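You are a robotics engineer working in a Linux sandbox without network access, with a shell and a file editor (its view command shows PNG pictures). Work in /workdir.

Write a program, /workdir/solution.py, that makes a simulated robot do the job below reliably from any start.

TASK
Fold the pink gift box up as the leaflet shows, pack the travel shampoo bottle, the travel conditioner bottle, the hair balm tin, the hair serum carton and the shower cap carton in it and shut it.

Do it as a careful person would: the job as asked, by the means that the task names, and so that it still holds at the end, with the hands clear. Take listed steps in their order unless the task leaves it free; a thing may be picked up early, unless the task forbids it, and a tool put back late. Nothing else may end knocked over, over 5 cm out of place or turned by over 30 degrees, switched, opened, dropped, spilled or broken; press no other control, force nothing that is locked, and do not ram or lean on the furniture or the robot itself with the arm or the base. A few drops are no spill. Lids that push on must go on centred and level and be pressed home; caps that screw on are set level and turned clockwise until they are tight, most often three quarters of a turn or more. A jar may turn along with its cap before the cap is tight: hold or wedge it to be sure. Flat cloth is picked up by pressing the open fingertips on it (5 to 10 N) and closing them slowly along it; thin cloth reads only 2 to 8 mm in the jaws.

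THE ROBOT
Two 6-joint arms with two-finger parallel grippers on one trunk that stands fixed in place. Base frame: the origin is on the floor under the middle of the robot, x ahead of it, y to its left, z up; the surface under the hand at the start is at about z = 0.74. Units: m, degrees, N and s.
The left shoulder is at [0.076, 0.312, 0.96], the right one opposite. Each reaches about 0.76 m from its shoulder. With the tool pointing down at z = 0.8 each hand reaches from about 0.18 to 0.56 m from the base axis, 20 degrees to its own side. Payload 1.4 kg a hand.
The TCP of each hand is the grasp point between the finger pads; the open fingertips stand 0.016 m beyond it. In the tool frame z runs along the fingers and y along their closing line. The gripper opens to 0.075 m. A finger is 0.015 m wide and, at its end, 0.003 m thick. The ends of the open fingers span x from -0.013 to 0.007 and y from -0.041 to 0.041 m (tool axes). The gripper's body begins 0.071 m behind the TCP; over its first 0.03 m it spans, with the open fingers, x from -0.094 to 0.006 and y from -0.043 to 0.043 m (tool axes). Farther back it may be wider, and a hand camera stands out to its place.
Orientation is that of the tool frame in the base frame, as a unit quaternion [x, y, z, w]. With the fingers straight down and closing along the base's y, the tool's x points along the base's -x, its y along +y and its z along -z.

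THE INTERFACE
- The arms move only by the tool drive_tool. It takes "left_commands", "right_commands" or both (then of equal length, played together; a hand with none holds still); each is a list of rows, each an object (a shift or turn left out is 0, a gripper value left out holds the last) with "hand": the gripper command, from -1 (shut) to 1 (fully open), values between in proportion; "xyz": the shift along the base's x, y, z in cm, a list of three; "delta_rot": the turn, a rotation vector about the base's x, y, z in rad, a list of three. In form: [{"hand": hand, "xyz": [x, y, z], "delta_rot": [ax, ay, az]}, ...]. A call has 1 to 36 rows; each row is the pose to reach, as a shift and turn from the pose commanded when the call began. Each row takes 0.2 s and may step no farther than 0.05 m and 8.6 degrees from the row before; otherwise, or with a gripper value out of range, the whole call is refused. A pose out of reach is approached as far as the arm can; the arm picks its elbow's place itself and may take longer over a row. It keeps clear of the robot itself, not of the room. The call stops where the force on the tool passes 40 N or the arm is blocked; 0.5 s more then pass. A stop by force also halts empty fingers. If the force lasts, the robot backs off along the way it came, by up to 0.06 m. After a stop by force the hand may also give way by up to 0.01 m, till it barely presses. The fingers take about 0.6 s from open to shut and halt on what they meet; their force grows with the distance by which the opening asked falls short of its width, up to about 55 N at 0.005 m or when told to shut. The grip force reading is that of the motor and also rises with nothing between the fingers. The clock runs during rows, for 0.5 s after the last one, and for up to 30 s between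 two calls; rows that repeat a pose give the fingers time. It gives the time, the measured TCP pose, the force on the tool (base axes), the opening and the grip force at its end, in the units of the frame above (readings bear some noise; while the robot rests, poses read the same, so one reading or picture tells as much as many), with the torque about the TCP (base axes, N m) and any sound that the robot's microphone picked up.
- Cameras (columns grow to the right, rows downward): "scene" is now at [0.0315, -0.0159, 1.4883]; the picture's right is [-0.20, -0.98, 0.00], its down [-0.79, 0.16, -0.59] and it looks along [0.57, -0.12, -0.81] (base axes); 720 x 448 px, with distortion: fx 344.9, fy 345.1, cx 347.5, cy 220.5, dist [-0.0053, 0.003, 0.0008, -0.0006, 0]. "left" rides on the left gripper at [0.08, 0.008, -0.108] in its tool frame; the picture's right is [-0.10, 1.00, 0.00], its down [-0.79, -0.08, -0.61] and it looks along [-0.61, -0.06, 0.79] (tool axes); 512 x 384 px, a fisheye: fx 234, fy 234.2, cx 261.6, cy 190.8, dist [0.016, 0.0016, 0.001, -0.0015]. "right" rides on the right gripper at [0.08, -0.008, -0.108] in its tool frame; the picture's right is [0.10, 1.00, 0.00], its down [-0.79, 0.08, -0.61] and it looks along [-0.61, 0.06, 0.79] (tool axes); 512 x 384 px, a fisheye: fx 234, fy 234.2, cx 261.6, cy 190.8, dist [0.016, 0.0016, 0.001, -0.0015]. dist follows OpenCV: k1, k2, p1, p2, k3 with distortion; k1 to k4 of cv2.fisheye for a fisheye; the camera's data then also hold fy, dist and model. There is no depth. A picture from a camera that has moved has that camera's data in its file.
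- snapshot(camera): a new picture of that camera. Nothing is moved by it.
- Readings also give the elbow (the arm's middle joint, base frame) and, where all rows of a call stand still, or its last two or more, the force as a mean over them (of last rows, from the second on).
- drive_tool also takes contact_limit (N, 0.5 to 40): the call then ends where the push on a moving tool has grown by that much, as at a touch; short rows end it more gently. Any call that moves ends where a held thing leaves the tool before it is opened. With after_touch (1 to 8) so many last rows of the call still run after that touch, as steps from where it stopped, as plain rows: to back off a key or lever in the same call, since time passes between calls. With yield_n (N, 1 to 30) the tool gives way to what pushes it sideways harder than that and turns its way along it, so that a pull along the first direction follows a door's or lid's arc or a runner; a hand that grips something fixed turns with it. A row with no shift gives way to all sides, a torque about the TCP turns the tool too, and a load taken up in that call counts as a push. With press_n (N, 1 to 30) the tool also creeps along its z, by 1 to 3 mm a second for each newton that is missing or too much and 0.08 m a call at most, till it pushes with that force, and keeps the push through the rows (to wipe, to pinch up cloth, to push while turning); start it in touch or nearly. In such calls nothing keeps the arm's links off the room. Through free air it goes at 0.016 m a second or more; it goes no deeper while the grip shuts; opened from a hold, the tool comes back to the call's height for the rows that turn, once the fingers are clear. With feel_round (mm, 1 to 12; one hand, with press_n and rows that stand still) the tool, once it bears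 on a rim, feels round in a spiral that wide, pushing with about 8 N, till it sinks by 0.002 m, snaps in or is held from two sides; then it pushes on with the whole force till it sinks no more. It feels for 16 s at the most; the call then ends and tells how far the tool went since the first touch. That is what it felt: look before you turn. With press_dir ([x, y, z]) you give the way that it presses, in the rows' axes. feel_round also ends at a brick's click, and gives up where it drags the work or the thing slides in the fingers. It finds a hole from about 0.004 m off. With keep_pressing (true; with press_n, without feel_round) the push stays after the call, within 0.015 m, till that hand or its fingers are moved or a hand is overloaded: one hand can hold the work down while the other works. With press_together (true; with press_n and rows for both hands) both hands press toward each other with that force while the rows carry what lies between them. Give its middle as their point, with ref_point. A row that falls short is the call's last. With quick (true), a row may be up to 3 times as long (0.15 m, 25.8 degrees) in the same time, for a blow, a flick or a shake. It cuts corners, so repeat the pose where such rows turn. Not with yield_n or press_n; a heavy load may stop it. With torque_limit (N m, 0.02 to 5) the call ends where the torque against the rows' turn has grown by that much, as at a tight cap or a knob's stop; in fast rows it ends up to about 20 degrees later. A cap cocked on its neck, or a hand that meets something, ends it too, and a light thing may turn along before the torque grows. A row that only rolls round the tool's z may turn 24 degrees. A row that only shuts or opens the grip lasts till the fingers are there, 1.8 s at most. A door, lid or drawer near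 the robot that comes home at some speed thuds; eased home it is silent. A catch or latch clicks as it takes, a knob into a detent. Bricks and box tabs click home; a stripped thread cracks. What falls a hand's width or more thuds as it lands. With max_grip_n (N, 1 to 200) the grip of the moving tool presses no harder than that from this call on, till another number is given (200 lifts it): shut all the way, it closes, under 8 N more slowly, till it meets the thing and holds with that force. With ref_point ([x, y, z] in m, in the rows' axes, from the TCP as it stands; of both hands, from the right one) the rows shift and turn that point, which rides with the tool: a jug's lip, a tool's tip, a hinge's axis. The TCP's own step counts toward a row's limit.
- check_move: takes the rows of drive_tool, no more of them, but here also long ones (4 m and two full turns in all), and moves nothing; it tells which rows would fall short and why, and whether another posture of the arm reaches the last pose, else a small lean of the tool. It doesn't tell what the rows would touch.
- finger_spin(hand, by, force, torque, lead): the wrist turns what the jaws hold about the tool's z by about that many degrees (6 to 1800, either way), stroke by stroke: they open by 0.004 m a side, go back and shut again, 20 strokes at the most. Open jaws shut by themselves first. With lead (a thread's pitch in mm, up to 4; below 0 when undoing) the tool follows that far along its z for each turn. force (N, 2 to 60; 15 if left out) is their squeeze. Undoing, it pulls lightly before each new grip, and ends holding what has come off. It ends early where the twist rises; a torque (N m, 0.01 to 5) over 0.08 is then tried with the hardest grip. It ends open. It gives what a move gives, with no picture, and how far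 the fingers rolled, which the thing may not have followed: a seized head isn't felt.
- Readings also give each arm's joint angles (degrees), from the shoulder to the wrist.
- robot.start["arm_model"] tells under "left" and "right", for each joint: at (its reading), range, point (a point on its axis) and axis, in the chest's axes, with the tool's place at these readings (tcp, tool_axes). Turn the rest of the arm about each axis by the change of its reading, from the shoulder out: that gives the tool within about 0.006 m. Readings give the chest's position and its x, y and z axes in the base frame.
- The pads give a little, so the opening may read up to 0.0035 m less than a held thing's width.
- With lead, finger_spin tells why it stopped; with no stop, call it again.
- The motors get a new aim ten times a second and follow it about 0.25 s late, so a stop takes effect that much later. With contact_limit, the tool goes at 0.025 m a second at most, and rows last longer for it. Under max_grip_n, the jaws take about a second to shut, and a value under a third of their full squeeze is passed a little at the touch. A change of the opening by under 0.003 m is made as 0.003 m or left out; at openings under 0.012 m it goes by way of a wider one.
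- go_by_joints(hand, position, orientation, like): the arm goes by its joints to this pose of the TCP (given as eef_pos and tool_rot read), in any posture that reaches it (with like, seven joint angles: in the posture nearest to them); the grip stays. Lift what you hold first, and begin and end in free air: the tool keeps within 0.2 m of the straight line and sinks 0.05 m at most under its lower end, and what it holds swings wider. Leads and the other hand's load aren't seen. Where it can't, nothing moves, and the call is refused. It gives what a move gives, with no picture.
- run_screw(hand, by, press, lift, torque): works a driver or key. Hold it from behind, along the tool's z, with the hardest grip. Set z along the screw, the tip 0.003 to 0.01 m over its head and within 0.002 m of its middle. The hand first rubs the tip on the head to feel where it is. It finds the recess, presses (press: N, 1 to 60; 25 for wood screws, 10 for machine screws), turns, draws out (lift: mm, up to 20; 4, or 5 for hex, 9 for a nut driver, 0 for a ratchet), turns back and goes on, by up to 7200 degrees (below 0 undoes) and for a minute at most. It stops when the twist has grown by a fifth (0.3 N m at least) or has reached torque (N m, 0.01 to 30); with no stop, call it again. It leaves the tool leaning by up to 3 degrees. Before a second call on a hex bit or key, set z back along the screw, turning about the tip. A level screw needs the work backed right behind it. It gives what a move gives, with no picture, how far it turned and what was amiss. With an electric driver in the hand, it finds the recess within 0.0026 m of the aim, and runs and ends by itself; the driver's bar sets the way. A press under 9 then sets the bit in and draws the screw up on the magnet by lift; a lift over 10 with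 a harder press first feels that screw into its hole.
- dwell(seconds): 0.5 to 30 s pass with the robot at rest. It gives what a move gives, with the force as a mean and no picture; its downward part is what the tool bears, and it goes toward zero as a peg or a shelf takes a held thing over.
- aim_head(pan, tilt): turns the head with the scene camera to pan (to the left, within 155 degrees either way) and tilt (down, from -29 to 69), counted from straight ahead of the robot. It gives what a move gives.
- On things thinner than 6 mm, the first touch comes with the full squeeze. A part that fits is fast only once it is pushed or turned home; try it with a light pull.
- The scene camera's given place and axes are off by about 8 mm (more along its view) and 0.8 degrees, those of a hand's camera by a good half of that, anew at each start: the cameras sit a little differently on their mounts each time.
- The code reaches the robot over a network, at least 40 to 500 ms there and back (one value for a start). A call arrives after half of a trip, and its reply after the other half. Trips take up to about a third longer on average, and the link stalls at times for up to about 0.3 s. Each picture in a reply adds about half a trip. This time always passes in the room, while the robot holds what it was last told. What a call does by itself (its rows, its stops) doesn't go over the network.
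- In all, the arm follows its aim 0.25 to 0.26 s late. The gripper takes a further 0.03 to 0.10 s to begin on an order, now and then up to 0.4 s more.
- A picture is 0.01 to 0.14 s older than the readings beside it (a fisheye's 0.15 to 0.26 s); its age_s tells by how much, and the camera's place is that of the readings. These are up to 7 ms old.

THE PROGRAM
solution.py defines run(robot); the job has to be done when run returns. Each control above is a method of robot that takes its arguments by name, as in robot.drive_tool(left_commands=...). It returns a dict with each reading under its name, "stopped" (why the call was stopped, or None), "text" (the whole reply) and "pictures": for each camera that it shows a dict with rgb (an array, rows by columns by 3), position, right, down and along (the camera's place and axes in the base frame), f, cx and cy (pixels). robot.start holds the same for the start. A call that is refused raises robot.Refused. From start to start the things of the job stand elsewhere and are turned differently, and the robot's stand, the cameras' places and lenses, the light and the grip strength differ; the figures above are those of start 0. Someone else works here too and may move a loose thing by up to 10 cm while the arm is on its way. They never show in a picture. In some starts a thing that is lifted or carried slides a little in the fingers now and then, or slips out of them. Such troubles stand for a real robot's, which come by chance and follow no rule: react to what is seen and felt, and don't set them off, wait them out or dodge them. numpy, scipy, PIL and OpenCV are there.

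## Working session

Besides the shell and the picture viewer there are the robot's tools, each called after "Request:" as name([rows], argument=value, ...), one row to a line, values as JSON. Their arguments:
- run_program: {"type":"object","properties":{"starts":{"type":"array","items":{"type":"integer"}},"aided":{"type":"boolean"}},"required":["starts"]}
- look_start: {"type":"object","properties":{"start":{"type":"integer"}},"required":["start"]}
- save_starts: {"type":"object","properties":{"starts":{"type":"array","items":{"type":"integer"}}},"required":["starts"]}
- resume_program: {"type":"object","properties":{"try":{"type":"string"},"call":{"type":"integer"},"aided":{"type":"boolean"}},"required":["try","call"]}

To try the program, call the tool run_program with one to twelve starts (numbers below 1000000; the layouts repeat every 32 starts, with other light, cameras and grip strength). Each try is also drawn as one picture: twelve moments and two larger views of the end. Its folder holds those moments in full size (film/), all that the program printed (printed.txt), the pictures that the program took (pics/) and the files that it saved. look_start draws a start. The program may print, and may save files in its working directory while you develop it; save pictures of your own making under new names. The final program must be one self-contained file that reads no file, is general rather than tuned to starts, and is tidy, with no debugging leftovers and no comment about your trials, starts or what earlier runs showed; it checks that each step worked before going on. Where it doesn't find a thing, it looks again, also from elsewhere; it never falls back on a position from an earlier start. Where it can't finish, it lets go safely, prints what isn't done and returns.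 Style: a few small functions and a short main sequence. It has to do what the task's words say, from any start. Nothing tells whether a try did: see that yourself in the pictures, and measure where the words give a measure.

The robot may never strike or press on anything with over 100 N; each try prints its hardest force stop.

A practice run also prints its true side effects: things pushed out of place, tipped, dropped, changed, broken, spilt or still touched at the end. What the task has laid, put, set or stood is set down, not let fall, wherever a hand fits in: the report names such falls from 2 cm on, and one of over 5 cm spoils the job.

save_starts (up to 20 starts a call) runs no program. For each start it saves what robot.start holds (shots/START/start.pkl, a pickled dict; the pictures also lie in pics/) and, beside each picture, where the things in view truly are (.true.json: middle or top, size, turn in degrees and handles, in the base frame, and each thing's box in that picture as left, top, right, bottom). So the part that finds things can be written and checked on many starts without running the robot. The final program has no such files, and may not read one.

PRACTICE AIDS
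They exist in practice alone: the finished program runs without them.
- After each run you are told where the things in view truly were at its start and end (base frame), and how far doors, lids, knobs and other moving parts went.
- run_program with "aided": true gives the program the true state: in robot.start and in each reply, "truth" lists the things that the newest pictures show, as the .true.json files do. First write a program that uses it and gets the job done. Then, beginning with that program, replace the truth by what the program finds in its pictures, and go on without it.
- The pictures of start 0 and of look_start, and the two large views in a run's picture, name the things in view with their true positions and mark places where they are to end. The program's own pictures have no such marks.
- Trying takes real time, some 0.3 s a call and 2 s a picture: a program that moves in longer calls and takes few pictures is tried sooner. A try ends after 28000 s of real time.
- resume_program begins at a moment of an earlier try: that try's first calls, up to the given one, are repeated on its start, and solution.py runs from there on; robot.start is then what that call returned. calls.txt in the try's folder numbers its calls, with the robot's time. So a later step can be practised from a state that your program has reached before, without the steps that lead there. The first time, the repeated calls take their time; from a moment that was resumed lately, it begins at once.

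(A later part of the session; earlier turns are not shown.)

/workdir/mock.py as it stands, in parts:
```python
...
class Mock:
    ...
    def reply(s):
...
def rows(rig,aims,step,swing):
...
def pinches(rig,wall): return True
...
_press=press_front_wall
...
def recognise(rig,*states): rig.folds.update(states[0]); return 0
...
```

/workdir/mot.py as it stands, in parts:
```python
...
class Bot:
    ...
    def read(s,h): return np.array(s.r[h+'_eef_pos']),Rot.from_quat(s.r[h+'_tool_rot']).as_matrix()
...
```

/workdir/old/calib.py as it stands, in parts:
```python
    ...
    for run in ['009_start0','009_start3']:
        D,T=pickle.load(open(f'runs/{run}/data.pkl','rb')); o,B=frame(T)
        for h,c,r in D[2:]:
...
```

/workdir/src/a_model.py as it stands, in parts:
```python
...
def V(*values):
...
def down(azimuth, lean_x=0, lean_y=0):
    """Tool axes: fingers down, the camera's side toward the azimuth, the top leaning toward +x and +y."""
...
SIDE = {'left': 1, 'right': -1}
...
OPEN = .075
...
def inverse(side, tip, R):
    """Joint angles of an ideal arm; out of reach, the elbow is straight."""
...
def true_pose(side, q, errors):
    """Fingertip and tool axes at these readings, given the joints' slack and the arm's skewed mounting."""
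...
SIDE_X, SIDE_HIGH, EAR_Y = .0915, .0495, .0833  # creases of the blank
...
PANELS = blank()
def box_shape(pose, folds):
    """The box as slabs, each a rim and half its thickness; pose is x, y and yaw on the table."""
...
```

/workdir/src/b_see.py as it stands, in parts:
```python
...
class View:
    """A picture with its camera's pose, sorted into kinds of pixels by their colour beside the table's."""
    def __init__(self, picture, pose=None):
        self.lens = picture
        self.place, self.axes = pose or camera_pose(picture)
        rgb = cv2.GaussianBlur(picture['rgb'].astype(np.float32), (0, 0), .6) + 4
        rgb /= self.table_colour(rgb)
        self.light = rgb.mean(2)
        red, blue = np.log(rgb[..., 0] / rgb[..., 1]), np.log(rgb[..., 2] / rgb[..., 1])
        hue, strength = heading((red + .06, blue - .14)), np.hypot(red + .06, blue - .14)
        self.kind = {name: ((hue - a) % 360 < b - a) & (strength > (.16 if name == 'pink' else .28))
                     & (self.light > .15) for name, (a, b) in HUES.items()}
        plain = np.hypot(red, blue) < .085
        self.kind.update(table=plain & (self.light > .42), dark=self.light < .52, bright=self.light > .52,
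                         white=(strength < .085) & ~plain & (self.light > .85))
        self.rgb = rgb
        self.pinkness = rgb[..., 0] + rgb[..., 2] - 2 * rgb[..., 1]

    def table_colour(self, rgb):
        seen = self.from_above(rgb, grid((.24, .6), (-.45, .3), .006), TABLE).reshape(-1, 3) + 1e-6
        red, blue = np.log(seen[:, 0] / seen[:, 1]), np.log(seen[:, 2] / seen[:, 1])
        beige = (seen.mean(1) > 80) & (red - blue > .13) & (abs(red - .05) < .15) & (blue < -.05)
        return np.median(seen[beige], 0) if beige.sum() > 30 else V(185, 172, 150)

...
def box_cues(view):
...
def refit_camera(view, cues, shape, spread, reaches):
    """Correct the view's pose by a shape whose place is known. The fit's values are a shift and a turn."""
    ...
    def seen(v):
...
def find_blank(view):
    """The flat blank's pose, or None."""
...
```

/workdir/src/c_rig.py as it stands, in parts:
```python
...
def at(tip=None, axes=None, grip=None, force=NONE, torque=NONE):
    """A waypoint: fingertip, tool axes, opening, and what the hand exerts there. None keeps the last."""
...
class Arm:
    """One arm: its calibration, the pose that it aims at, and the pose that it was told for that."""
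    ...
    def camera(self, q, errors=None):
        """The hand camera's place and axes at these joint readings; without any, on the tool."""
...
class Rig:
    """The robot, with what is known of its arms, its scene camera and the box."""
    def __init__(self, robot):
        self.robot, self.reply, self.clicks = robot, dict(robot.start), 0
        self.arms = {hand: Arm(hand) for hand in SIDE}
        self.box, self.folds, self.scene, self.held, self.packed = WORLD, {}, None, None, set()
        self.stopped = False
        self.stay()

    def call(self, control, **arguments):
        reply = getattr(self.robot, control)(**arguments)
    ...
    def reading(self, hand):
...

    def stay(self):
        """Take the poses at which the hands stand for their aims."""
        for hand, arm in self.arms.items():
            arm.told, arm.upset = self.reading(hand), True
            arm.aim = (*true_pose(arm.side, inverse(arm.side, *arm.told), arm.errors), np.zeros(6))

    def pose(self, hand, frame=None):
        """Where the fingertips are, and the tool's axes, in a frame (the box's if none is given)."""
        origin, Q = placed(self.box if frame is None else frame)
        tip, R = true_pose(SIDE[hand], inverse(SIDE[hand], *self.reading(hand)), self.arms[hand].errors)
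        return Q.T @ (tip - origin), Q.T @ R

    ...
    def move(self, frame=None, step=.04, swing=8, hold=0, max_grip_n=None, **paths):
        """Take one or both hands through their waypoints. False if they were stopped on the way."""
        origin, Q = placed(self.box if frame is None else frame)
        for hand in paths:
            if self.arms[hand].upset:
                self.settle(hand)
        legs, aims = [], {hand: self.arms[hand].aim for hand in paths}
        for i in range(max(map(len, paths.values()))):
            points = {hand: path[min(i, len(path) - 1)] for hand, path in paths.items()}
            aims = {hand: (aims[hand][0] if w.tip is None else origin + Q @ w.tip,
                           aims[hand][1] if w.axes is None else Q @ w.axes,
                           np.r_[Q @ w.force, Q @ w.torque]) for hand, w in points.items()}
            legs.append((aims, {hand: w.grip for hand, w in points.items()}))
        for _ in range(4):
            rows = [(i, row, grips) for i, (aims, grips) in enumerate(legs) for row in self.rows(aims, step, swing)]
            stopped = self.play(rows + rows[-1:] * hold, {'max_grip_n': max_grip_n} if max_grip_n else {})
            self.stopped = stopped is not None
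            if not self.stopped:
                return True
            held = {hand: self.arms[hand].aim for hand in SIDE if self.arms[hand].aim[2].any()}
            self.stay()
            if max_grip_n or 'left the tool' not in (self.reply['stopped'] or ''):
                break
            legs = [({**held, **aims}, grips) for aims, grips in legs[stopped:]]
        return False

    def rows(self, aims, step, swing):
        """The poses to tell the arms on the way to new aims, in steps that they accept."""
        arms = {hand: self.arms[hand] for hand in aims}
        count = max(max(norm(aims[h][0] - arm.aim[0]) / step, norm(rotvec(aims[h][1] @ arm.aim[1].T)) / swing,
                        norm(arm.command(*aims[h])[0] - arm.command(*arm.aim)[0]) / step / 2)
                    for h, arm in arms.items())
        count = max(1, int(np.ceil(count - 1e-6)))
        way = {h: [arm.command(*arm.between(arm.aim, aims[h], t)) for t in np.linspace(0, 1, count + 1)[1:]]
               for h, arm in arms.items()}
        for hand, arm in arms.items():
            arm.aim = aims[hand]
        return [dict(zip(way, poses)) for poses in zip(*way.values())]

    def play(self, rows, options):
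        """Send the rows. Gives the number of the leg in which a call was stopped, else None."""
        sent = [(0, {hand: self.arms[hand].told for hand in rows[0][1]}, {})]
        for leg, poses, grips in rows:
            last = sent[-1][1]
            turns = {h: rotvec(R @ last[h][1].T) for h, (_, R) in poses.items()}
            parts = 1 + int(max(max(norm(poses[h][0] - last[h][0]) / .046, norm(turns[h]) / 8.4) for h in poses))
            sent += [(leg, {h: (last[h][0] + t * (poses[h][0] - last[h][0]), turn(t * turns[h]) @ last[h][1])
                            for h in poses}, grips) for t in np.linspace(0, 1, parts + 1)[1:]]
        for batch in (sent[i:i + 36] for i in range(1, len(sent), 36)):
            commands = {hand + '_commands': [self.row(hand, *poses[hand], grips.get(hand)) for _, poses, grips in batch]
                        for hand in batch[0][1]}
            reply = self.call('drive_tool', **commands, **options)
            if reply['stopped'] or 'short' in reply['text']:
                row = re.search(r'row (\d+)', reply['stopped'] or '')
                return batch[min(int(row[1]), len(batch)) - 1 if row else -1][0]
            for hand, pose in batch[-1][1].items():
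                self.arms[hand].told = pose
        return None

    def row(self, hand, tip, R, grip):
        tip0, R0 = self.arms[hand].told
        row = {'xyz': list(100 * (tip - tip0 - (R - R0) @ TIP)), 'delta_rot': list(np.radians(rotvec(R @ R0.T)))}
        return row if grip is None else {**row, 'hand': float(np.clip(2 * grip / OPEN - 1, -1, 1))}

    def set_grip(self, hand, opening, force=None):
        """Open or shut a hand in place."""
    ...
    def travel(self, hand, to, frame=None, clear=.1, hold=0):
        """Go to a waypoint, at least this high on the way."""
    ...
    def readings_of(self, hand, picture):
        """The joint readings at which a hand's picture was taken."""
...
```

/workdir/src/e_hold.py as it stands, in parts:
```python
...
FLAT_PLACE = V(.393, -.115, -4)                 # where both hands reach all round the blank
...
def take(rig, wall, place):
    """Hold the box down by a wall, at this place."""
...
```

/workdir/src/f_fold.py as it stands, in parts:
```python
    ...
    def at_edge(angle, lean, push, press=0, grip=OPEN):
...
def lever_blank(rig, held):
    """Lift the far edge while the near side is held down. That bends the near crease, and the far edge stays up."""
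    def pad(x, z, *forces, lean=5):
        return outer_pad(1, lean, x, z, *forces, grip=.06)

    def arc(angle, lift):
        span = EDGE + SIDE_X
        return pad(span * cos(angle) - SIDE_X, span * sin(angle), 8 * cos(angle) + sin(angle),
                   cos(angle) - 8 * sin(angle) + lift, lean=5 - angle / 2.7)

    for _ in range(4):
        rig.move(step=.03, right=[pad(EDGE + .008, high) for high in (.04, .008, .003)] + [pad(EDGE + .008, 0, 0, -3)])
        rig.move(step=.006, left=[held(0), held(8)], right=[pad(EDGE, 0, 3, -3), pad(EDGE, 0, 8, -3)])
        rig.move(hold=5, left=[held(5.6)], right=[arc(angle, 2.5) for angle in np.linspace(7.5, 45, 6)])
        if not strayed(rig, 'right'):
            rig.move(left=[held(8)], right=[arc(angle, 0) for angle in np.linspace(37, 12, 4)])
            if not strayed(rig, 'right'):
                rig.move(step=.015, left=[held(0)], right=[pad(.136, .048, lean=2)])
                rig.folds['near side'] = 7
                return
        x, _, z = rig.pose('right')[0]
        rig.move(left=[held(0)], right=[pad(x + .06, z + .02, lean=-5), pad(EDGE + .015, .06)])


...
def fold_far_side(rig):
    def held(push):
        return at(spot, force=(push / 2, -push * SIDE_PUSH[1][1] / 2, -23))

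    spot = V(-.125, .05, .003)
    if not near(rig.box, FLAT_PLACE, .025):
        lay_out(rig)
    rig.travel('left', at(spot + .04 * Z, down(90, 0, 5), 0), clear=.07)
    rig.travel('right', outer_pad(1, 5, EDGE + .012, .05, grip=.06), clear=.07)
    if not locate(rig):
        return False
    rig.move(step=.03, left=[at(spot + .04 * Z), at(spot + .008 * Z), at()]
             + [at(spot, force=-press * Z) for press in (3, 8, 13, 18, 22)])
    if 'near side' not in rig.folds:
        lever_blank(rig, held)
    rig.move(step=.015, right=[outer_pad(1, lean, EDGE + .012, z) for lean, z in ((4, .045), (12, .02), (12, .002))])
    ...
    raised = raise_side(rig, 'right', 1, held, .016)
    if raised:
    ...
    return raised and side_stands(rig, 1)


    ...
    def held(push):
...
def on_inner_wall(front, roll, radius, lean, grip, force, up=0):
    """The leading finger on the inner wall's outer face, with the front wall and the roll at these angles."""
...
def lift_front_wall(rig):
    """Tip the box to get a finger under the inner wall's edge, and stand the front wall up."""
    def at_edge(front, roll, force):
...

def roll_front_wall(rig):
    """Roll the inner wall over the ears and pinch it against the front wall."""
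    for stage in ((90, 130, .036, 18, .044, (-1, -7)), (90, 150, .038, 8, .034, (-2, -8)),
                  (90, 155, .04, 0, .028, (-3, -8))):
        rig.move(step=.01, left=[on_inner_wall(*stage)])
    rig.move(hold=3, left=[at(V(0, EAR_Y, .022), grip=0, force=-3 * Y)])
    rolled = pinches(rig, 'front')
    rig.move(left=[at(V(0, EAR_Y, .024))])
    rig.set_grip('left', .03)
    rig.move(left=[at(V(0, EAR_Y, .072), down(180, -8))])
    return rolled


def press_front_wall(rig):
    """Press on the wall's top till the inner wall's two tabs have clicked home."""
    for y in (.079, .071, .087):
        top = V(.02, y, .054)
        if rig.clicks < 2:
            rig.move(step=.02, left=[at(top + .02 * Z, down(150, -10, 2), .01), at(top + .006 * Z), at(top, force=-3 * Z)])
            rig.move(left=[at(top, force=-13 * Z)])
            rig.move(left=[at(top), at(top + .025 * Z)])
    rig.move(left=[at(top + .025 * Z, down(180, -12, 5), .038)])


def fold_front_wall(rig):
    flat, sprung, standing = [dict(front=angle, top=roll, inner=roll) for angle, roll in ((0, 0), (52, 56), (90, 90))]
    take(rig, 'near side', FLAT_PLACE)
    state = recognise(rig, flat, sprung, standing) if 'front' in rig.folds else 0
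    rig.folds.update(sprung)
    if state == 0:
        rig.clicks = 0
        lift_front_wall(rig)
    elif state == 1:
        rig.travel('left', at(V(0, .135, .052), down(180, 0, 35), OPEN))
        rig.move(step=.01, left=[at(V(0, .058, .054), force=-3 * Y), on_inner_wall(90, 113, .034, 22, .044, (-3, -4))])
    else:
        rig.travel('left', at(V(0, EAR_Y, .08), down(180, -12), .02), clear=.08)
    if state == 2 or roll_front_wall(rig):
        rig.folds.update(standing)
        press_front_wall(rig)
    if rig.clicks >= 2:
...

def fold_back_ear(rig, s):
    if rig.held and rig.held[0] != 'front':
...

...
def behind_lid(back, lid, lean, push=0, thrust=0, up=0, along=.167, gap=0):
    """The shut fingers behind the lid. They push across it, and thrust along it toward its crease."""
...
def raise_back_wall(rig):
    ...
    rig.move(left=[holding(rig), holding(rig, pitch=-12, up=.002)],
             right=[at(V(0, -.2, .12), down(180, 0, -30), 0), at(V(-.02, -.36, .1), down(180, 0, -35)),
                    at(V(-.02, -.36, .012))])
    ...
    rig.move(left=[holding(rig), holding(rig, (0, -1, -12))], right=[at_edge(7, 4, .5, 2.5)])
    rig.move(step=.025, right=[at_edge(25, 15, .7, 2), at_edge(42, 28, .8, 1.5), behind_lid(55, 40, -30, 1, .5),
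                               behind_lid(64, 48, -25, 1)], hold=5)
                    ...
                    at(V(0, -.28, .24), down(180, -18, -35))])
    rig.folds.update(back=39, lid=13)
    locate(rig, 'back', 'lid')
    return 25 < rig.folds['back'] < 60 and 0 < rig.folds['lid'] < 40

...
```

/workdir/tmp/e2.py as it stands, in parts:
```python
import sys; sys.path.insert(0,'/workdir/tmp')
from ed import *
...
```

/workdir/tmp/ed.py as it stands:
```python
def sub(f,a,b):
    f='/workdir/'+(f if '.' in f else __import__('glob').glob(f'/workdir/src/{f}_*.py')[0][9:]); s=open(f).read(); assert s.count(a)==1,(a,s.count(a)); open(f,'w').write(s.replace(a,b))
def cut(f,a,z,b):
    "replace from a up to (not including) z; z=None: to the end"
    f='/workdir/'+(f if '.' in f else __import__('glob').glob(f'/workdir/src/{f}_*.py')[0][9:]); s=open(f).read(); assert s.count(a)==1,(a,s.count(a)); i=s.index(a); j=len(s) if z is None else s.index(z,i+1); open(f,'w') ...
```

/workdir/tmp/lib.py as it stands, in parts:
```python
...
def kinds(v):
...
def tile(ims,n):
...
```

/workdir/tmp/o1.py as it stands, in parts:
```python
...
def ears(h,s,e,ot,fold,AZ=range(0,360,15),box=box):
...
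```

```bash
cd /workdir && grep -h "out of reach" runs/06[89]*/log.txt | sed -E 's/.*\| //' | cut -c1-220 | sort | uniq -c | sort -rn | head -8; ls runs/069_start12; grep -n "out of reach" -B1 -A3 runs/069_start12/calls.txt | head -20; cat mock.py | head -120
```

```text
      2 LB152 right hand out of reach, approached as far as the arm can: row 1 (row 1: the arm would meet the other arm; sho
      2  right hand out of reach, approached as far as the arm can: row 1 (row 1: the arm would meet the other arm; sho
      2  left hand out of reach, approached as far as the arm can: row 1 (row 1: the arm can't take that pose from this
      1 box[-22 5 63 0 42] LS6 RS41 FW2 BW13 LID6 right hand out of reach, approached as far as the arm can: row 7 (row 7: the arm would meet the other arm; sho
      1 box[-19 5 63 0 41] LS5 RS40 BW12 LID5 right hand out of reach, approached as far as the arm can: row 7 (row 7: the arm would meet the other arm; sho
      1 box[-16 2 60 0 39] RS39 right hand out of reach, approached as far as the arm can: row 1 (row 1: the arm would meet the other arm; sho
calls.txt
data.pkl
film
film.png
log.txt
pics
printed.txt
solution.py
#!/usr/bin/env python3
"""kinematic dry run: ./mock.py START [-s FIRST] [-l LAST] [-e SEED(s): random arm errors]"""
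import argparse,traceback,glob,json,pickle,sys
SRC=''.join(open(f).read() for f in sorted(glob.glob('/workdir/src/[a-z]_*.py')))
exec(compile(SRC,'solution.py','exec'))
from scipy.spatial import cKDTree
np.set_printoptions(precision=1,suppress=True,linewidth=200)
def shape(side,tip,R,g):
    q=inverse(side,tip,R); _,_,P,_=forward(side,q); t=lambda x,y,h:tip+R@[x,y,-h]
    caps=[(P[1],P[2],.045,'upper'),(P[2],P[3],.062,'fore'),(P[3],P[4],.068,'wrist'),(P[4],t(-.044,0,.125),.035,'motor'),
      (t(-.075,-.035,.1),t(-.075,.035,.1),.02,'body'),(t(-.014,-.035,.1),t(-.014,.035,.1),.02,'body'),(t(-.044,-.035,.1),t(-.044,.035,.1),.02,'body'),(t(-.02,0,.14),t(.08,0,.13),.012,'stalk'),(t(.08,0,.124),t(.09,0,.135),.022,'cam')]
    for s in(1,-1): caps+=[(t(0,s*(g/2+.003),.003),t(-.006,s*(g/2+.01),.08),.006,'finger'),(t(0,s*(g/2+.003),.003),t(-.075,s*(g/2+.01),.08),.006,'finger')]
    return np.concatenate([np.linspace(a,b,9) for a,b,r,n in caps]),np.repeat([c[2] for c in caps],9),np.repeat([c[3] for c in caps],9),q
def armgap(a,b):
    D=norm(a[0][:,None]-b[0],axis=2)-a[1][:,None]-b[1]; i,j=np.unravel_index(D.argmin(),D.shape); return D.min(),a[2][i]+'/'+b[2][j]
def platform(k): return np.min((np.hypot(np.maximum(k[0][:,0]-.19,0),np.maximum(k[0][:,2]-.89,0))-np.where(k[2]=='wrist',.04,k[1]))[27:])
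def margin(q):
    m=np.minimum(q-LIMITS[:,0]-(0,0,6,0,0,0),LIMITS[:,1]-q); return m.min(),m.argmin()
_tree={}
def boxtree(folds):
    key=tuple(sorted((k,round(v)) for k,v in folds.items()))
    if key not in _tree:
        P=[np.concatenate([p.mean(0)+t*(p-p.mean(0)) for t in np.linspace(.03,1,int(np.ptp(p,axis=0).max()/.008)+2)]) for p,_ in box_shape(WORLD,folds)]
        _tree[key]=cKDTree(np.concatenate(P)-TABLE*Z),np.concatenate([[n]*len(p) for n,p in zip(PANELS,P)])
    return _tree[key]
def handpts(g):
    P=[];N=[]
    for s in(1,-1):
        for h in np.arange(.03,.086,.005):
            for x in(-.0063-.867*h,-.003-.43*h,.006): P+=[(x,s*g/2,h),(x,s*(g/2+np.interp(h,[0,.02,.04,.07],[.003,.0066,.0137,.025])),h)]; N+=['blade']*2
    for x in np.linspace(-.094,.006,11):
        for y in np.linspace(-.055,.055,11): P.append((x,y,.087)); N.append('body')
    for x in(.06,.08,.1):
        for y in(-.02,0,.02): P.append((x,y,.11+(x-.06)*.4)); N.append('cam')
    return V(*P)*(1,1,-1),np.array(N)
def boxgap(p,R,g,folds):
    P,N=handpts(g); P=p+P@R.T; t,M=boxtree(folds); d,j=t.query(P); out=[]
    for k in('blade','body','cam'):
        m=N==k; i=d[m].argmin(); out.append(min((d[m][i],k+'/'+M[j[m][i]]),(P[m,2].min(),k+'/table')))
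    return out
def truth(s):
    T={}
    for c in ['scene','right','left']:
        for t in json.load(open(f'/workdir/shots/{s}/pics/000_{c}.true.json'))['things']: T[t['name']]=t
    return T
def where():
    f=[x for x in traceback.extract_stack() if x.filename=='solution.py' and x.name not in('run','call','play','move','rows','travel','<module>','<lambda>','<listcomp>','<dictcomp>')]
    return '>'.join(x.name for x in f[-2:])+f':{f[-1].lineno}' if f else ''
class Mock:
    class Refused(Exception): pass
    def __init__(s,start):
        d=pickle.load(open(f'/workdir/shots/{start}/start.pkl','rb')); s.start={k:v for k,v in d.items() if k!='pictures'}; T=truth(start); b=T['pink gift box']
        s.box=V(*b['centre'][:2],b['yaw']%360-180); s.items={n:V(*T[n]['centre'][:2],T[n]['yaw']) for n in ITEMS if n in T}
        s.told={h:(V(*d[h+'_eef_pos']),Rotation.from_quat(d[h+'_tool_rot']).as_matrix()) for h in SIDE}; s.g={h:.075 for h in SIDE}; s.t=0; s.n=0; s.bad={}; s.pics=0
    def note(s,kind,value,text=''):
        k=(where(),kind)
        if k not in s.bad or value<s.bad[k][0]: s.bad[k]=value,text
    def reply(s):
        r=dict(time=s.t,stopped=None,text=''); s.n+=1
        for h,arm in s.rig.arms.items():
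            tip,R=arm.command(*arm.aim[:2],np.zeros(6)); r.update({h+'_eef_pos':tip-R@TIP,h+'_tool_rot':Rotation.from_matrix(R).as_quat(),h+'_opening':s.g[h],h+'_contact_force':-arm.aim[2][:3]})
        return r
    def check(s,hs):
        S={h:shape(SIDE[h],p+R@TIP,R,s.g[h]) for h,(p,R) in s.told.items()}; g,n=armgap(*S.values()); s.note('gap',g*1000,n)
        for h in hs: s.note('platform '+h[0],platform(S[h])*1000)
    def drive_tool(s,**k):
        t0=dict(s.told); hs=[h for h in SIDE if h+'_commands' in k]; last=t0
        for i in range(len(k[hs[0]+'_commands'])):
            last=dict(s.told)
            for h in hs:
                r=k[h+'_commands'][i]; s.told[h]=t0[h][0]+V(*r['xyz'])/100,Rotation.from_rotvec(r['delta_rot']).as_matrix()@t0[h][1]
                assert norm(s.told[h][0]-last[h][0])<.05 and norm(rotvec(s.told[h][1]@last[h][1].T))<8.6,where()
                if 'hand' in r: s.g[h]=(r['hand']+1)*.0375
            s.check(hs); s.t+=.2
        s.t+=.9; return s.reply()
    def go_by_joints(s,hand,position,orientation,**k): s.told[hand]=V(*position),Rotation.from_quat(orientation).as_matrix(); s.t+=1.5; return s.reply()
    def aim_head(s,**k): s.t+=1.5; return s.reply()
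    def dwell(s,seconds): s.t+=seconds; return s.reply()
_command=Arm.command; _rows=Rig.rows
def rows(rig,aims,step,swing):
    a={h:rig.arms[h].aim for h in aims}; out=_rows(rig,aims,step,swing); o,Q=placed(rig.box)
    for h,arm in rig.arms.items():
        for t in np.linspace(0,1,len(out)+1)[1:] if h in aims else ():
            p,R,w=arm.between(a[h],aims[h],t); m,j=margin(joints_for(arm.side,p,R,arm.errors,w)); M.note('joint '+h[0],m,f'q{j}')
            for d,n in boxgap(Q.T@(p-o),Q.T@R,M.g[h],rig.folds): M.note(n.split('/')[0]+' '+h[0],d*1000,n.split('/')[1])
    return out
Rig.rows=rows
def _view(rig,camera='scene'): M.t+=.5; M.pics+=1
Rig.view=_view
def survey(rig):
    for h in SIDE: rig.park(h)
    if not np.any(rig.box): rig.box=M.box.copy()
    rig.view(); rig.scene=NONE,None
def recentre(rig): pass
def measure_box(view,pose,folds,names):
    for p in (FLAT_PLACE,LID_PLACE,PACKING_PLACE):
        if pose is p: pose=pose+M.off
    return pose,{}
def pinches(rig,wall): return True
def lag(rig,hand): return NONE+(0,.006*(hand=='right'),0)
Rig.lag=lag; Rig.opening=lambda rig,h:max(M.g[h],.003)
_press=press_front_wall
def press_front_wall(rig): _press(rig); rig.clicks=2
def recognise(rig,*states): rig.folds.update(states[0]); return 0
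def look_for(rig,names): rig.park('left'); rig.view(); return dict(M.items),np.ones(TABLE_TOP.shape[:2],np.uint8)
def sight(rig,hand,play):
    rig.view(); rig.arms[hand].errors=M.errors[hand]; return True
def find_items(view,*a,**k): return dict(M.items)
def holds(rig,name): return True
def free_spot(name,bare): return V(*[(.305,.19),(.37,.19),(.43,.19),(.5,.19),(.305,.31),(.4,.33),(.5,.31)][M.k%7],-90)
_put=put
def put(rig,name,frame,*a,**k): M.items[name]=V(*frame); M.k+=1; return _put(rig,name,frame,*a,**k)
_pull=slide_item
def slide_item(rig,name,*a): M.items[name]=_pull(rig,name,*a); return M.items[name]
exec(open('/workdir/mock_more.py').read())
BACK=False; LIM={'gap':25,'platform':15,'joint':8,'blade':3,'body':15,'cam':20}
def go(start,first=0,last=None,seed=None,times=False):
    global M
    M=Mock(start); M.k=0; rng=np.random.default_rng(seed); M.errors={h:LIKELY+(DOUBT*rng.normal(size=22) if seed is not None else 0) for h in SIDE}
    rig=M.rig=Rig(M); M.off=rng.uniform(-1,1,3)*(.008,.008,3)*(seed is not None)
```

```bash
cd /workdir && cat > tmp/e1.py <<'EOF'
import sys; sys.path.insert(0,'/workdir/tmp')
from ed import *
sub('c',"""        self.stopped = False
        self.stay()
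""","""        self.stopped = False
        for hand in SIDE:
            self.stay(hand)
""")
cut('c',"    def stay(self):","    def pose(self",'''    def stay(self, hand, told=None):
        """Take the pose at which a hand stands for its aim."""
        arm, pose = self.arms[hand], self.reading(hand)
        arm.told, arm.upset = told or pose, True
        arm.aim = (*true_pose(arm.side, inverse(arm.side, *pose), arm.errors), np.zeros(6))

''')
cut('c',"            stopped = self.play(rows +","    def rows(self",'''            pushing = {hand: arm.aim for hand, arm in self.arms.items() if arm.aim[2].any()}
            leg = self.play(rows + rows[-1:] * hold, {'max_grip_n': max_grip_n} if max_grip_n else {})
            self.stopped = leg is not None
            if max_grip_n or 'left the tool' not in (self.reply['stopped'] or ''):
                break
            legs = [({**pushing, **aims}, grips) for aims, grips in legs[leg:]]
        return not self.stopped

''')
cut('c',"            if reply['stopped'] or 'short' in","    def row(self",'''            halt = re.search(r'(?:stopped in|the arm can:) row (\\d+)', reply['stopped'] or reply['text'])
            leg, poses, _ = batch[:int(halt[1]) if halt else None][-1]
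            for hand in SIDE:
                if reply['stopped']:
                    self.stay(hand)
                elif f'{hand} hand out of reach' in reply['text']:
                    self.stay(hand, poses.get(hand))
                elif hand in poses:
                    self.arms[hand].told = poses[hand]
            if halt or reply['stopped']:
                return leg
        return None

''')
# far side
sub('f',"at(spot + .04 * Z, down(90, 0, 5), 0)","at(spot + .04 * Z, down(90, -4, 5), 0)")
sub('f',"rig.move(left=[held(8)], right=[arc(angle, 0) for angle in np.linspace(37, 12, 4)])","rig.move(left=[held(push) for push in (6, 7, 8)], right=[arc(angle, 0) for angle in np.linspace(37, 12, 4)])")
# front wall
cut('f',"def roll_front_wall","def fold_back_ear",'''def roll_front_wall(rig):
    """Roll the inner wall over the ears."""
    for stage in ((90, 130, .036, 18, .044, (-1, -7)), (90, 150, .038, 8, .034, (-2, -8)),
                  (90, 155, .04, 0, .028, (-3, -8))):
        rig.move(step=.01, left=[on_inner_wall(*stage)])


def seat_front_wall(rig, high):
    """Pinch the rolled wall and stroke its inner layer down into the slots. False if it is not in the jaws."""
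    rig.move(hold=3, left=[at(V(0, EAR_Y, high), down(180), 0, -2 * Y)])
    rolled = pinches(rig, 'front')
    if rolled and rig.clicks < 2:
        rig.move(left=[at(force=(0, -1, -press)) for press in (7, 13, 18)])
        rig.move(hold=4, left=[at(force=(0, -1, -18))], max_grip_n=12)
    rig.move(left=[at(rig.pose('left')[0] * (0, 0, 1) + EAR_Y * Y)])
    rig.set_grip('left', .03, 200)
    rig.move(left=[at(V(0, EAR_Y, .072), down(180, -8))])
    return rolled


def press_front_wall(rig, y):
    """Press on the wall's top, for the inner wall's two tabs to click home."""
    top = V(.02, y, .054)
    rig.move(step=.02, left=[at(top + .02 * Z, down(150, -10, 2), .01), at(top + .006 * Z), at(top, force=-3 * Z)])
    rig.move(left=[at(top, force=-13 * Z)])
    rig.move(left=[at(top), at(top + .025 * Z), at(V(0, EAR_Y, .08), down(180, -12), .038)])


def fold_front_wall(rig):
    flat, sprung, standing = [dict(front=angle, top=roll, inner=roll) for angle, roll in ((0, 0), (52, 56), (90, 90))]
    take(rig, 'near side', FLAT_PLACE)
    state = recognise(rig, flat, sprung, standing) if 'front' in rig.folds else 0
    if state == 0:
        lift_front_wall(rig)
    elif state == 1:
        rig.travel('left', at(V(0, .135, .052), down(180, 0, 35), OPEN))
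        rig.move(step=.01, left=[at(V(0, .058, .054), force=-3 * Y), on_inner_wall(90, 113, .034, 22, .044, (-3, -4))])
    else:
        rig.travel('left', at(V(0, EAR_Y, .08), down(180, -12), .038), clear=.08)
    if state < 2:
        rig.clicks = 0
        roll_front_wall(rig)
    rig.folds.update(standing)
    for tries, y in enumerate((.079, .079, .073, .085)):
        if tries or state == 2:
            rig.move(step=.02, left=[at(V(0, EAR_Y, .02), down(180))])
        if not seat_front_wall(rig, .02 if tries or state == 2 else .014):
            break
        if rig.clicks < 2:
            press_front_wall(rig, y)
        if rig.clicks >= 2:
            rig.folds.update({name: 90 for name in PANELS if 'side' in name or 'front' in name})
            return True
    rig.folds.update(sprung)
    return False


''')
# back wall
sub('f',"right=[at(V(0, -.2, .12), down(180, 0, -30), 0), at(V(-.02, -.36, .1)","right=[at(V(0, -.3, .1), down(180, 0, -30), 0), at(V(-.02, -.36, .1)")
cut('f',"    rig.move(step=.025, right=[at_edge(25, 15, .7, 2)","    rig.folds.update(back=39",'''    rig.move(step=.025, right=[at_edge(25, 15, .7, 2), at_edge(42, 28, .8, 1.5), behind_lid(55, 35, -38, 1, .5)])
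    rig.move(step=.02, right=[behind_lid(58, 27, -42, 1.5, along=.11), behind_lid(62, 22, -42, 2, along=.06)])
    rig.move(step=.02, hold=15, right=[behind_lid(78, 20, -30, 2.5, along=.06), behind_lid(92, 20, -18, 3, along=.06)])
    rig.move(right=[behind_lid(75, 18, -33, along=.06), behind_lid(55, 18, -42, along=.06),
                    behind_lid(42, 16, -45, along=.08, gap=.02), behind_lid(45, 20, -40, along=.22, gap=.03),
                    at(V(0, -.28, .24), down(180, -18, -35))])
''')
sub('f',"and 0 < rig.folds['lid'] < 40","and -5 < rig.folds['lid'] < 40")
EOF
python3 tmp/e1.py; grep -n "refit_camera" runs/069_start18/log.txt | awk '{print $NF}' | tr '\n' ' '; ls runs/069_start18/pics | tr '\n' ' ' | cut -c1-1500; cat tmp/lib.py; cat sheet.py
```

```text
n266 n172 n78 n192 n81 n237 n80 n188 n184 n264 n110 n82 n53 n83 n103 n82 n31 n0 n262 n117 n82 n35 n83 n94 n82 n116 n82 n266 n264 n159 n132 n81 n194 n182 n173 n141 n264 n27 n47 n66 n38 n70 n35 n41 n60 n41 n265 n26 n40 n42 n29 n49 n38 n9 n40 n41 n267 n27 n29 n10 n28 n55 n37 n56 n25 n34 n264 000_left.json 000_left.png 000_right.json 000_right.png 000_scene.json 000_scene.png 007_scene.json 007_scene.png 009_left.json 009_left.png 012_left.json 012_left.png 014_left.json 014_left.png 017_left.json 017_left.png 019_left.json 019_left.png 022_scene.json 022_scene.png 024_right.json 024_right.png 027_right.json 027_right.png 029_right.json 029_right.png 032_right.json 032_right.png 034_scene.json 034_scene.png 036_right.json 036_right.png 039_right.json 039_right.png 041_right.json 041_right.png 044_right.json 044_right.png 046_scene.json 046_scene.png 047_scene.json 047_scene.png 050_left.json 050_left.png 058_scene.json 058_scene.png 061_left.json 061_left.png 073_scene.json 073_scene.png 076_left.json 076_left.png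 082_left.json 082_left.png 093_scene.json 093_scene.png 097_scene.json 097_scene.png 103_scene.json 103_scene.png 106_scene.json 106_scene.png 108_left.json 108_left.png 111_left.json 111_left.png 113_left.json 113_left.png 115_left.json 115_left.png 118_left.json 118_left.png 120_left.json 120_left.png 122_left.json 122_left.png 125_scene.json 125_scene.png 127_right.json 127_right.png 129_right.json 129_right.png 131_right.json 131_right.png 134_right.json 134_right.png 136_right.json 136_right.png 138_right.json 138_right.png 140_right.json 140_right.png 143_right.json 143_right.png 145_right.json 145_right.png 147_scene.json 147_scene.png 149_right.json 149_right.png 151_right.json 151_right.png 153_right.json 153_right.png 156_right.json 156_right.p
import sys,time,json,pickle,glob,os; sys.path.insert(0,'/workdir')
exec(''.join(open(f).read() for f in sorted(glob.glob('/workdir/src/[a-f]_*.py'))))
from PIL import Image
np.set_printoptions(precision=1,suppress=True,linewidth=200)
def shot(s):
    d=pickle.load(open(f'shots/{s}/start.pkl','rb')); T={}
    for c in ['scene','right','left']:
        for t in json.load(open(f'shots/{s}/pics/000_{c}.true.json'))['things']: T[t['name']]=t
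    return d,T
def kinds(v):
    im=np.zeros((*v.light.shape,3),np.uint8)
    for k,c in (('thing',(120,120,120)),('table',(150,130,60)),('white',(255,255,255)),('pink',(255,130,170)),('purple',(130,0,200)),('blue',(0,80,255)),('green',(0,200,0)),('orange',(255,120,0))): im[v.kind[k]]=c
    return im
def crop(v,shape,size=240,im=None,pad=8,dots=True,label=''):
    f,u,o,e=outline(v,shape); c=(u.min(0)+u.max(0))/2; r=np.ptp(u,axis=0).max()/2+pad; k=size/2/r
    A=V((k,0,size/2-k*c[0]),(0,k,size/2-k*c[1])); out=cv2.warpAffine(v.lens['rgb'] if im is None else im,A,(size,size),flags=cv2.INTER_CUBIC if im is None else cv2.INTER_NEAREST)
    if dots:
        for p in (u[e]-c)*k+size/2: cv2.circle(out,tuple(int(x) for x in p),1,(0,255,255),-1)
    if label: cv2.putText(out,label,(3,12),0,.4,(255,255,0))
    return out
def tile(ims,n):
    ims=ims+[ims[0]*0]*(-len(ims)%n); Image.fromarray(np.vstack([np.hstack(ims[i:i+n]) for i in range(0,len(ims),n)])).save('tmp/a.png')
def item_shape(item, pose, floor=TABLE):
    return [(rim([(x, y, .01) for x, y in corners], .004) @ Rz(pose[2]).T + V(*pose[:2], floor), .01 * Z) for corners in [item.body]]
import sys,glob
from PIL import Image, ImageDraw
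def sheet(files,out='tmp/a.png',cols=3,w=640,crop=None,rot=False):
    ims=[]
    for f in files:
        im=Image.open(f).convert('RGB')
        if rot and 'scene' not in f and 'film' not in f: im=im.rotate(180)
        if crop: im=im.crop(crop)
        im=im.resize((w,int(w*im.height/im.width)),Image.LANCZOS)
        ImageDraw.Draw(im).text((3,3),f.split('/')[-1],fill=(255,255,0)); ims.append(im)
    h=max(i.height for i in ims); S=Image.new('RGB',(w*min(cols,len(ims)),h*((len(ims)+cols-1)//cols)))
    for k,i in enumerate(ims): S.paste(i,(w*(k%cols),h*(k//cols)))
    S.save(out)
def last(): return sorted(glob.glob('runs/*'),key=lambda s:int(s.split('/')[1].split('_')[0]))[-1]
def pics(run=None,pat=''): return [f for f in sorted(glob.glob((run or last())+'/pics/*.png')) if pat in f and '/000_' not in f]
```

```bash
cd /workdir && cat > tmp/e1.py <<'EOF'
import sys; sys.path.insert(0,'/workdir/tmp')
from ed import *
sub('f',"behind_lid(78, 20, -30, 2.5, along=.06), behind_lid(92, 20, -18, 3, along=.06)","behind_lid(78, 20, -30, 2.5, along=.068), behind_lid(92, 20, -18, 3, along=.076)")
sub('f',"behind_lid(75, 18, -33, along=.06), behind_lid(55, 18, -42, along=.06)","behind_lid(75, 18, -33, along=.07), behind_lid(55, 18, -42, along=.07)")
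sub('mock.py',"def press_front_wall(rig): _press(rig); rig.clicks=2","def press_front_wall(rig,y): _press(rig,y); M.k2=getattr(M,'k2',0)+1; rig.clicks=M.k2")
sub('tmp/lib.py',"(('thing',(120,120,120)),('table'","(('table'")
EOF
python3 tmp/e1.py; cat > tmp/v1.py <<'EOF'
exec(open('/workdir/tmp/lib.py').read())
def load(f):
    d=json.load(open(f.replace('.png','.json'))); d['rgb']=np.array(Image.open(f).convert('RGB')); return d
ims=[]
for n in ('127','134','143'):
    p=load(f'runs/069_start18/pics/{n}_right.png'); v=View(p); ims+=[p['rgb'],kinds(v)]
    print(v.table_colour(cv2.GaussianBlur(p['rgb'].astype(np.float32),(0,0),.6)+4))
tile([cv2.resize(i,(384,288)) for i in ims[::2]+ims[1::2]],3)
EOF
python3 tmp/v1.py
```

```text
[258.2 241.4 203.1]
[99.1 91.5 85.3]
[235.9 215.8 180.3]
```

View /workdir/tmp/a.png

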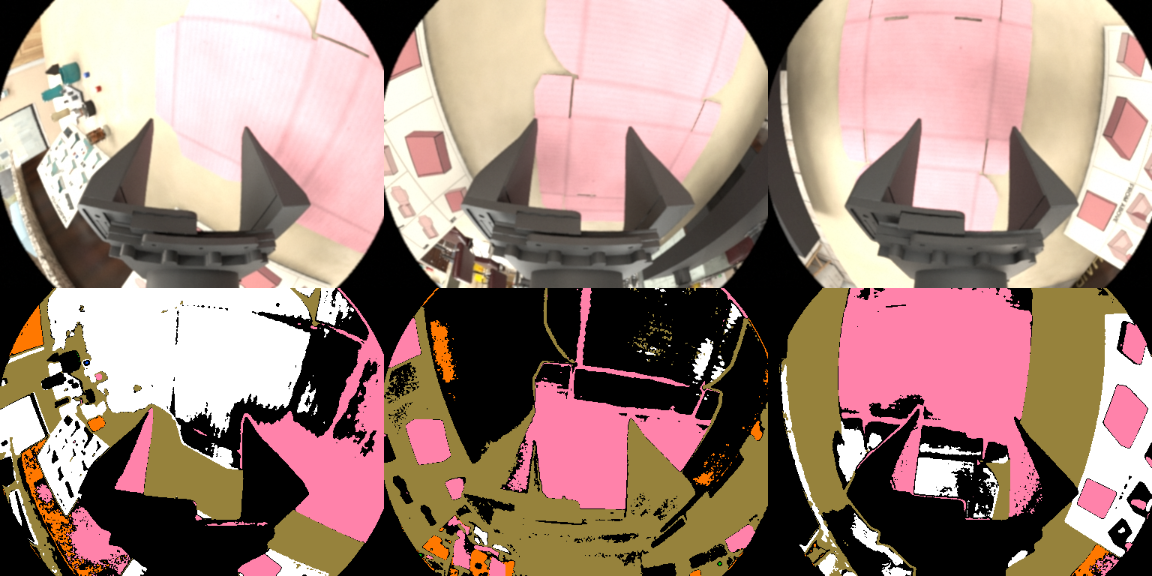

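```bash
cd /workdir && cat > tmp/e1.py <<'EOF'
import sys; sys.path.insert(0,'/workdir/tmp')
from ed import *
sub('b',"""        self.rgb = rgb
""","""        glare = picture['rgb'][..., 0] > 248
        self.kind['pink'] |= glare & (blue > .15) & (red > -.05)
        self.kind['table'] |= glare & (abs(blue) < .08)
        self.rgb = rgb
""")
sub('b',"""        beige = (seen.mean(1) > 80) & (red - blue > .13) & (abs(red - .05) < .15) & (blue < -.05)
""","""        lit = seen.mean(1) > max(80, .55 * np.percentile(seen.mean(1), 90))
        beige = lit & (red - blue > .13) & (abs(red - .05) < .15) & (blue < -.05)
""")
EOF
cat > tmp/v2.py <<'EOF'
exec(open('/workdir/tmp/lib.py').read())
import re
def load(f):
    d=json.load(open(f.replace('.png','.json'))); d['rgb']=np.array(Image.open(f).convert('RGB')); return d
def recs(run):
    with open(run+'/data.pkl','rb') as f:
        try:
            while 1: yield pickle.load(f)
        except EOFError: pass
for s in sys.argv[1:]:
    run=glob.glob(f'runs/069*_start{s}')[0]; R=[r for r in recs(run) if r[0]=='state']; st=pickle.loads([r for r in R if r[1]==3][0][3]); n0=st['n']
    n1=([r[2] for r in R if r[1]==4]+[n0+45])[0]; out=[]
    rig=Rig.__new__(Rig); rig.arms={h:Arm(h) for h in SIDE}
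    for h,a in st['arms'].items(): rig.arms[h].__dict__.update(a)
    for f in sorted(glob.glob(run+'/pics/*.png')):
        n,c=f.split('/')[-1][:-4].split('_')
        if n0<int(n)<=n1:
            p=load(f)
            if c=='scene':
                v=View(p,st['scene']); box=find_blank(v); out.append(f"S{int((p['rgb'][...,0]>248).mean()*100)}%")
            else:
                v=View(p,rig.arms[c].camera(rig.readings_of(c,p))); fit=refit_camera(v,box_cues(v),box_shape(box,{}),(.02,3),(40,25,12,6,3,3)); out.append(f"{c[0]}{fit.count}")
    print(s,*out)
EOF
python3 tmp/v2.py 18 8 10 13; python3 tmp/e1.py; python3 tmp/v2.py 18 8 10 13
```

```text
18 S0% S0% S0% S0% l159 l127 l82 l193 l183 l174 l141 S0% r27
8 S0% S3% S1% S0% l178 l132 l105 l196 l186 l163 l142 S0%
10 S0% S0% S0% S0% S0% S0% S0% S0% l158 l119 l90 l191 l179
13 S0% S0% S0% S0% S0% S0% l149 l128 l84 l184 l184 l182 l141
18 S0% S0% S0% S0% l159 l127 l82 l193 l177 l174 l142 S0% r74
8 S0% S3% S1% S0% l178 l132 l105 l196 l186 l164 l139 S0%
10 S0% S0% S0% S0% S0% S0% S0% S0% l157 l120 l93 l196 l178
13 S0% S0% S0% S0% S0% S0% l153 l128 l84 l184 l183 l184 l141
```

```bash
cd /workdir && sed -i 's/if n0<int(n)<=n1:/if n0+15<int(n)<=n0+62:/' tmp/v2.py && python3 tmp/v2.py 18 8 13
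```

```text
18 S0% S0% l159 l127 l82 l193 l177 l174 l142 S0% r74 r154 r116 r134 r118 r131 r102 r113
8 S0% l178 l132 l105 l196 l186 l164 l139 S0% r117 r220 r159 r128 r126 r133 r101 r125 r133
13 S0% S0% S0% l153 l128 l84 l184 l183 l184 l141 S0% r104 r208 r158 r154 r122 r131 r105 r118
```

```bash
cd /workdir && ./mock.py 12 -s 0 -l 12 -k .8 2>&1 | grep -v blade | cut -c1-200 | tail -30; ./mk -r '069:11:8 069:16:8 069:17:8 069:12:4'
```

```text
0 46s; 1 63s; 2 28s; 3 67s; 4 50s; 5 33s; 6 20s; 7 31s; 8 49s; 9 30s; 10 15s; 11 21s; total 452s calls 193 pics 56
get_ready>park:679 joint r 4 q3 
lay_out>slide_blank:1039 gap -2 body/body 
fold_far_side:1233 platform l -2  
fold_far_side>lever_blank:1204 platform l -3  
fold_far_side>lever_blank:1205 platform l 10  
fold_far_side>lever_blank:1207 platform l 10  
fold_far_side>lever_blank:1209 platform l -3  
fold_far_side:1238 platform l -3  
fold_far_side>raise_side:1172 platform l 10  
fold_far_side>raise_side:1183 platform l 9  
fold_far_side>raise_side:1187 platform l -3  
fold_far_side:1241 platform l 2  
fold_near_side>raise_side:1167 gap 6 finger/cam 
fold_near_side>raise_side:1172 gap -4 finger/cam 
fold_near_side>raise_side:1183 gap -4 body/cam 
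fold_near_side>raise_side:1187 gap 19 finger/cam 
fold_back_ear>sweep_ear:1274 platform r 7  
fold_back_ear>sweep_ear:1275 gap 11 wrist/cam 
fold_back_ear>sweep_ear:1277 gap 14 wrist/cam 
fold_back_ear>sweep_ear:1280 gap 10 wrist/cam 
runs/069_start11 call 191 time 395
runs/069_start16 call 167 time 326
runs/069_start17 call 209 time 430
runs/069_start12 call 130 time 309
```

```bash
cd /workdir && sed -i 's/down(90, -4, 5), 0)/down(90, 0, 5), 0)/' src/f_fold.py && sed -n 120,140p mock.py && ./mock.py 12 -s 0 -l 5 -k 2.5 2>&1 | grep -E "fold_far.*(gap|platform)" | cut -c1-200 | tail -30
```

```text
    rig=M.rig=Rig(M); M.off=rng.uniform(-1,1,3)*(.008,.008,3)*(seed is not None)
    for i,(n,f) in enumerate(STEPS[:last]):
        if i==first: M.bad={}
        if BACK and i>3: stand_back(rig)
        t=M.t; ok=f(rig)
        if not ok: print('FAILED',start,n)
        if times: print(i,f'{M.t-t:.0f}s',end='; ')
    return M.bad
if __name__=='__main__':
    p=argparse.ArgumentParser(); p.add_argument('starts'); p.add_argument('-s',type=int,default=0); p.add_argument('-l',type=int); p.add_argument('-e',action='store_true'); p.add_argument('-b',action='store_true'); p.add_argument('-k',type=float,default=1); a=p.parse_args()
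    BACK=a.b; worst={}; starts=eval(f'np.r_[{a.starts}]')
    for s in starts:
        for k,v in go(s,a.s,a.l,s if a.e else None,s==starts[0]).items():
            if v[0]<LIM[k[1].split()[0]]*a.k: worst.setdefault(k,[]).append((*v,s))
        if s==starts[0]: print(f'total {M.t:.0f}s calls {M.n} pics {M.pics}')
    for k,v in worst.items(): m=min(v); print(*k,f'{m[0]:.0f}',m[1],f'(start {m[2]}, {len(v)}x)' if len(starts)>1 else '')
fold_far_side:1229 platform l 22  
fold_far_side:1233 platform l 8  
fold_far_side>lever_blank:1204 platform l 7  
fold_far_side>lever_blank:1205 gap 34 wrist/cam 
fold_far_side>lever_blank:1205 platform l 20  
fold_far_side>lever_blank:1207 gap 44 wrist/cam 
fold_far_side>lever_blank:1207 platform l 20  
fold_far_side>lever_blank:1209 platform l 7  
fold_far_side:1238 platform l 7  
fold_far_side>raise_side:1167 gap 50 wrist/cam 
fold_far_side>raise_side:1167 platform l 23  
fold_far_side>raise_side:1172 gap 48 wrist/cam 
fold_far_side>raise_side:1172 platform l 20  
fold_far_side>raise_side:1183 gap 32 wrist/cam 
fold_far_side>raise_side:1183 platform l 19  
fold_far_side>raise_side:1187 gap 44 wrist/cam 
fold_far_side>raise_side:1187 platform l 7  
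fold_far_side:1241 platform l 11  
```

```bash
cd /workdir && ./mk -r '069:11:8 069:16:8 069:17:8 069:12:4'
```

```text
runs/069_start11 call 191 time 395
runs/069_start16 call 167 time 326
runs/069_start17 call 209 time 430
runs/069_start12 call 130 time 309
```

```bash
cd /workdir && ./mk && rm -rf old/src_070 && cp -r src old/src_070
```

```text
(no output)
```

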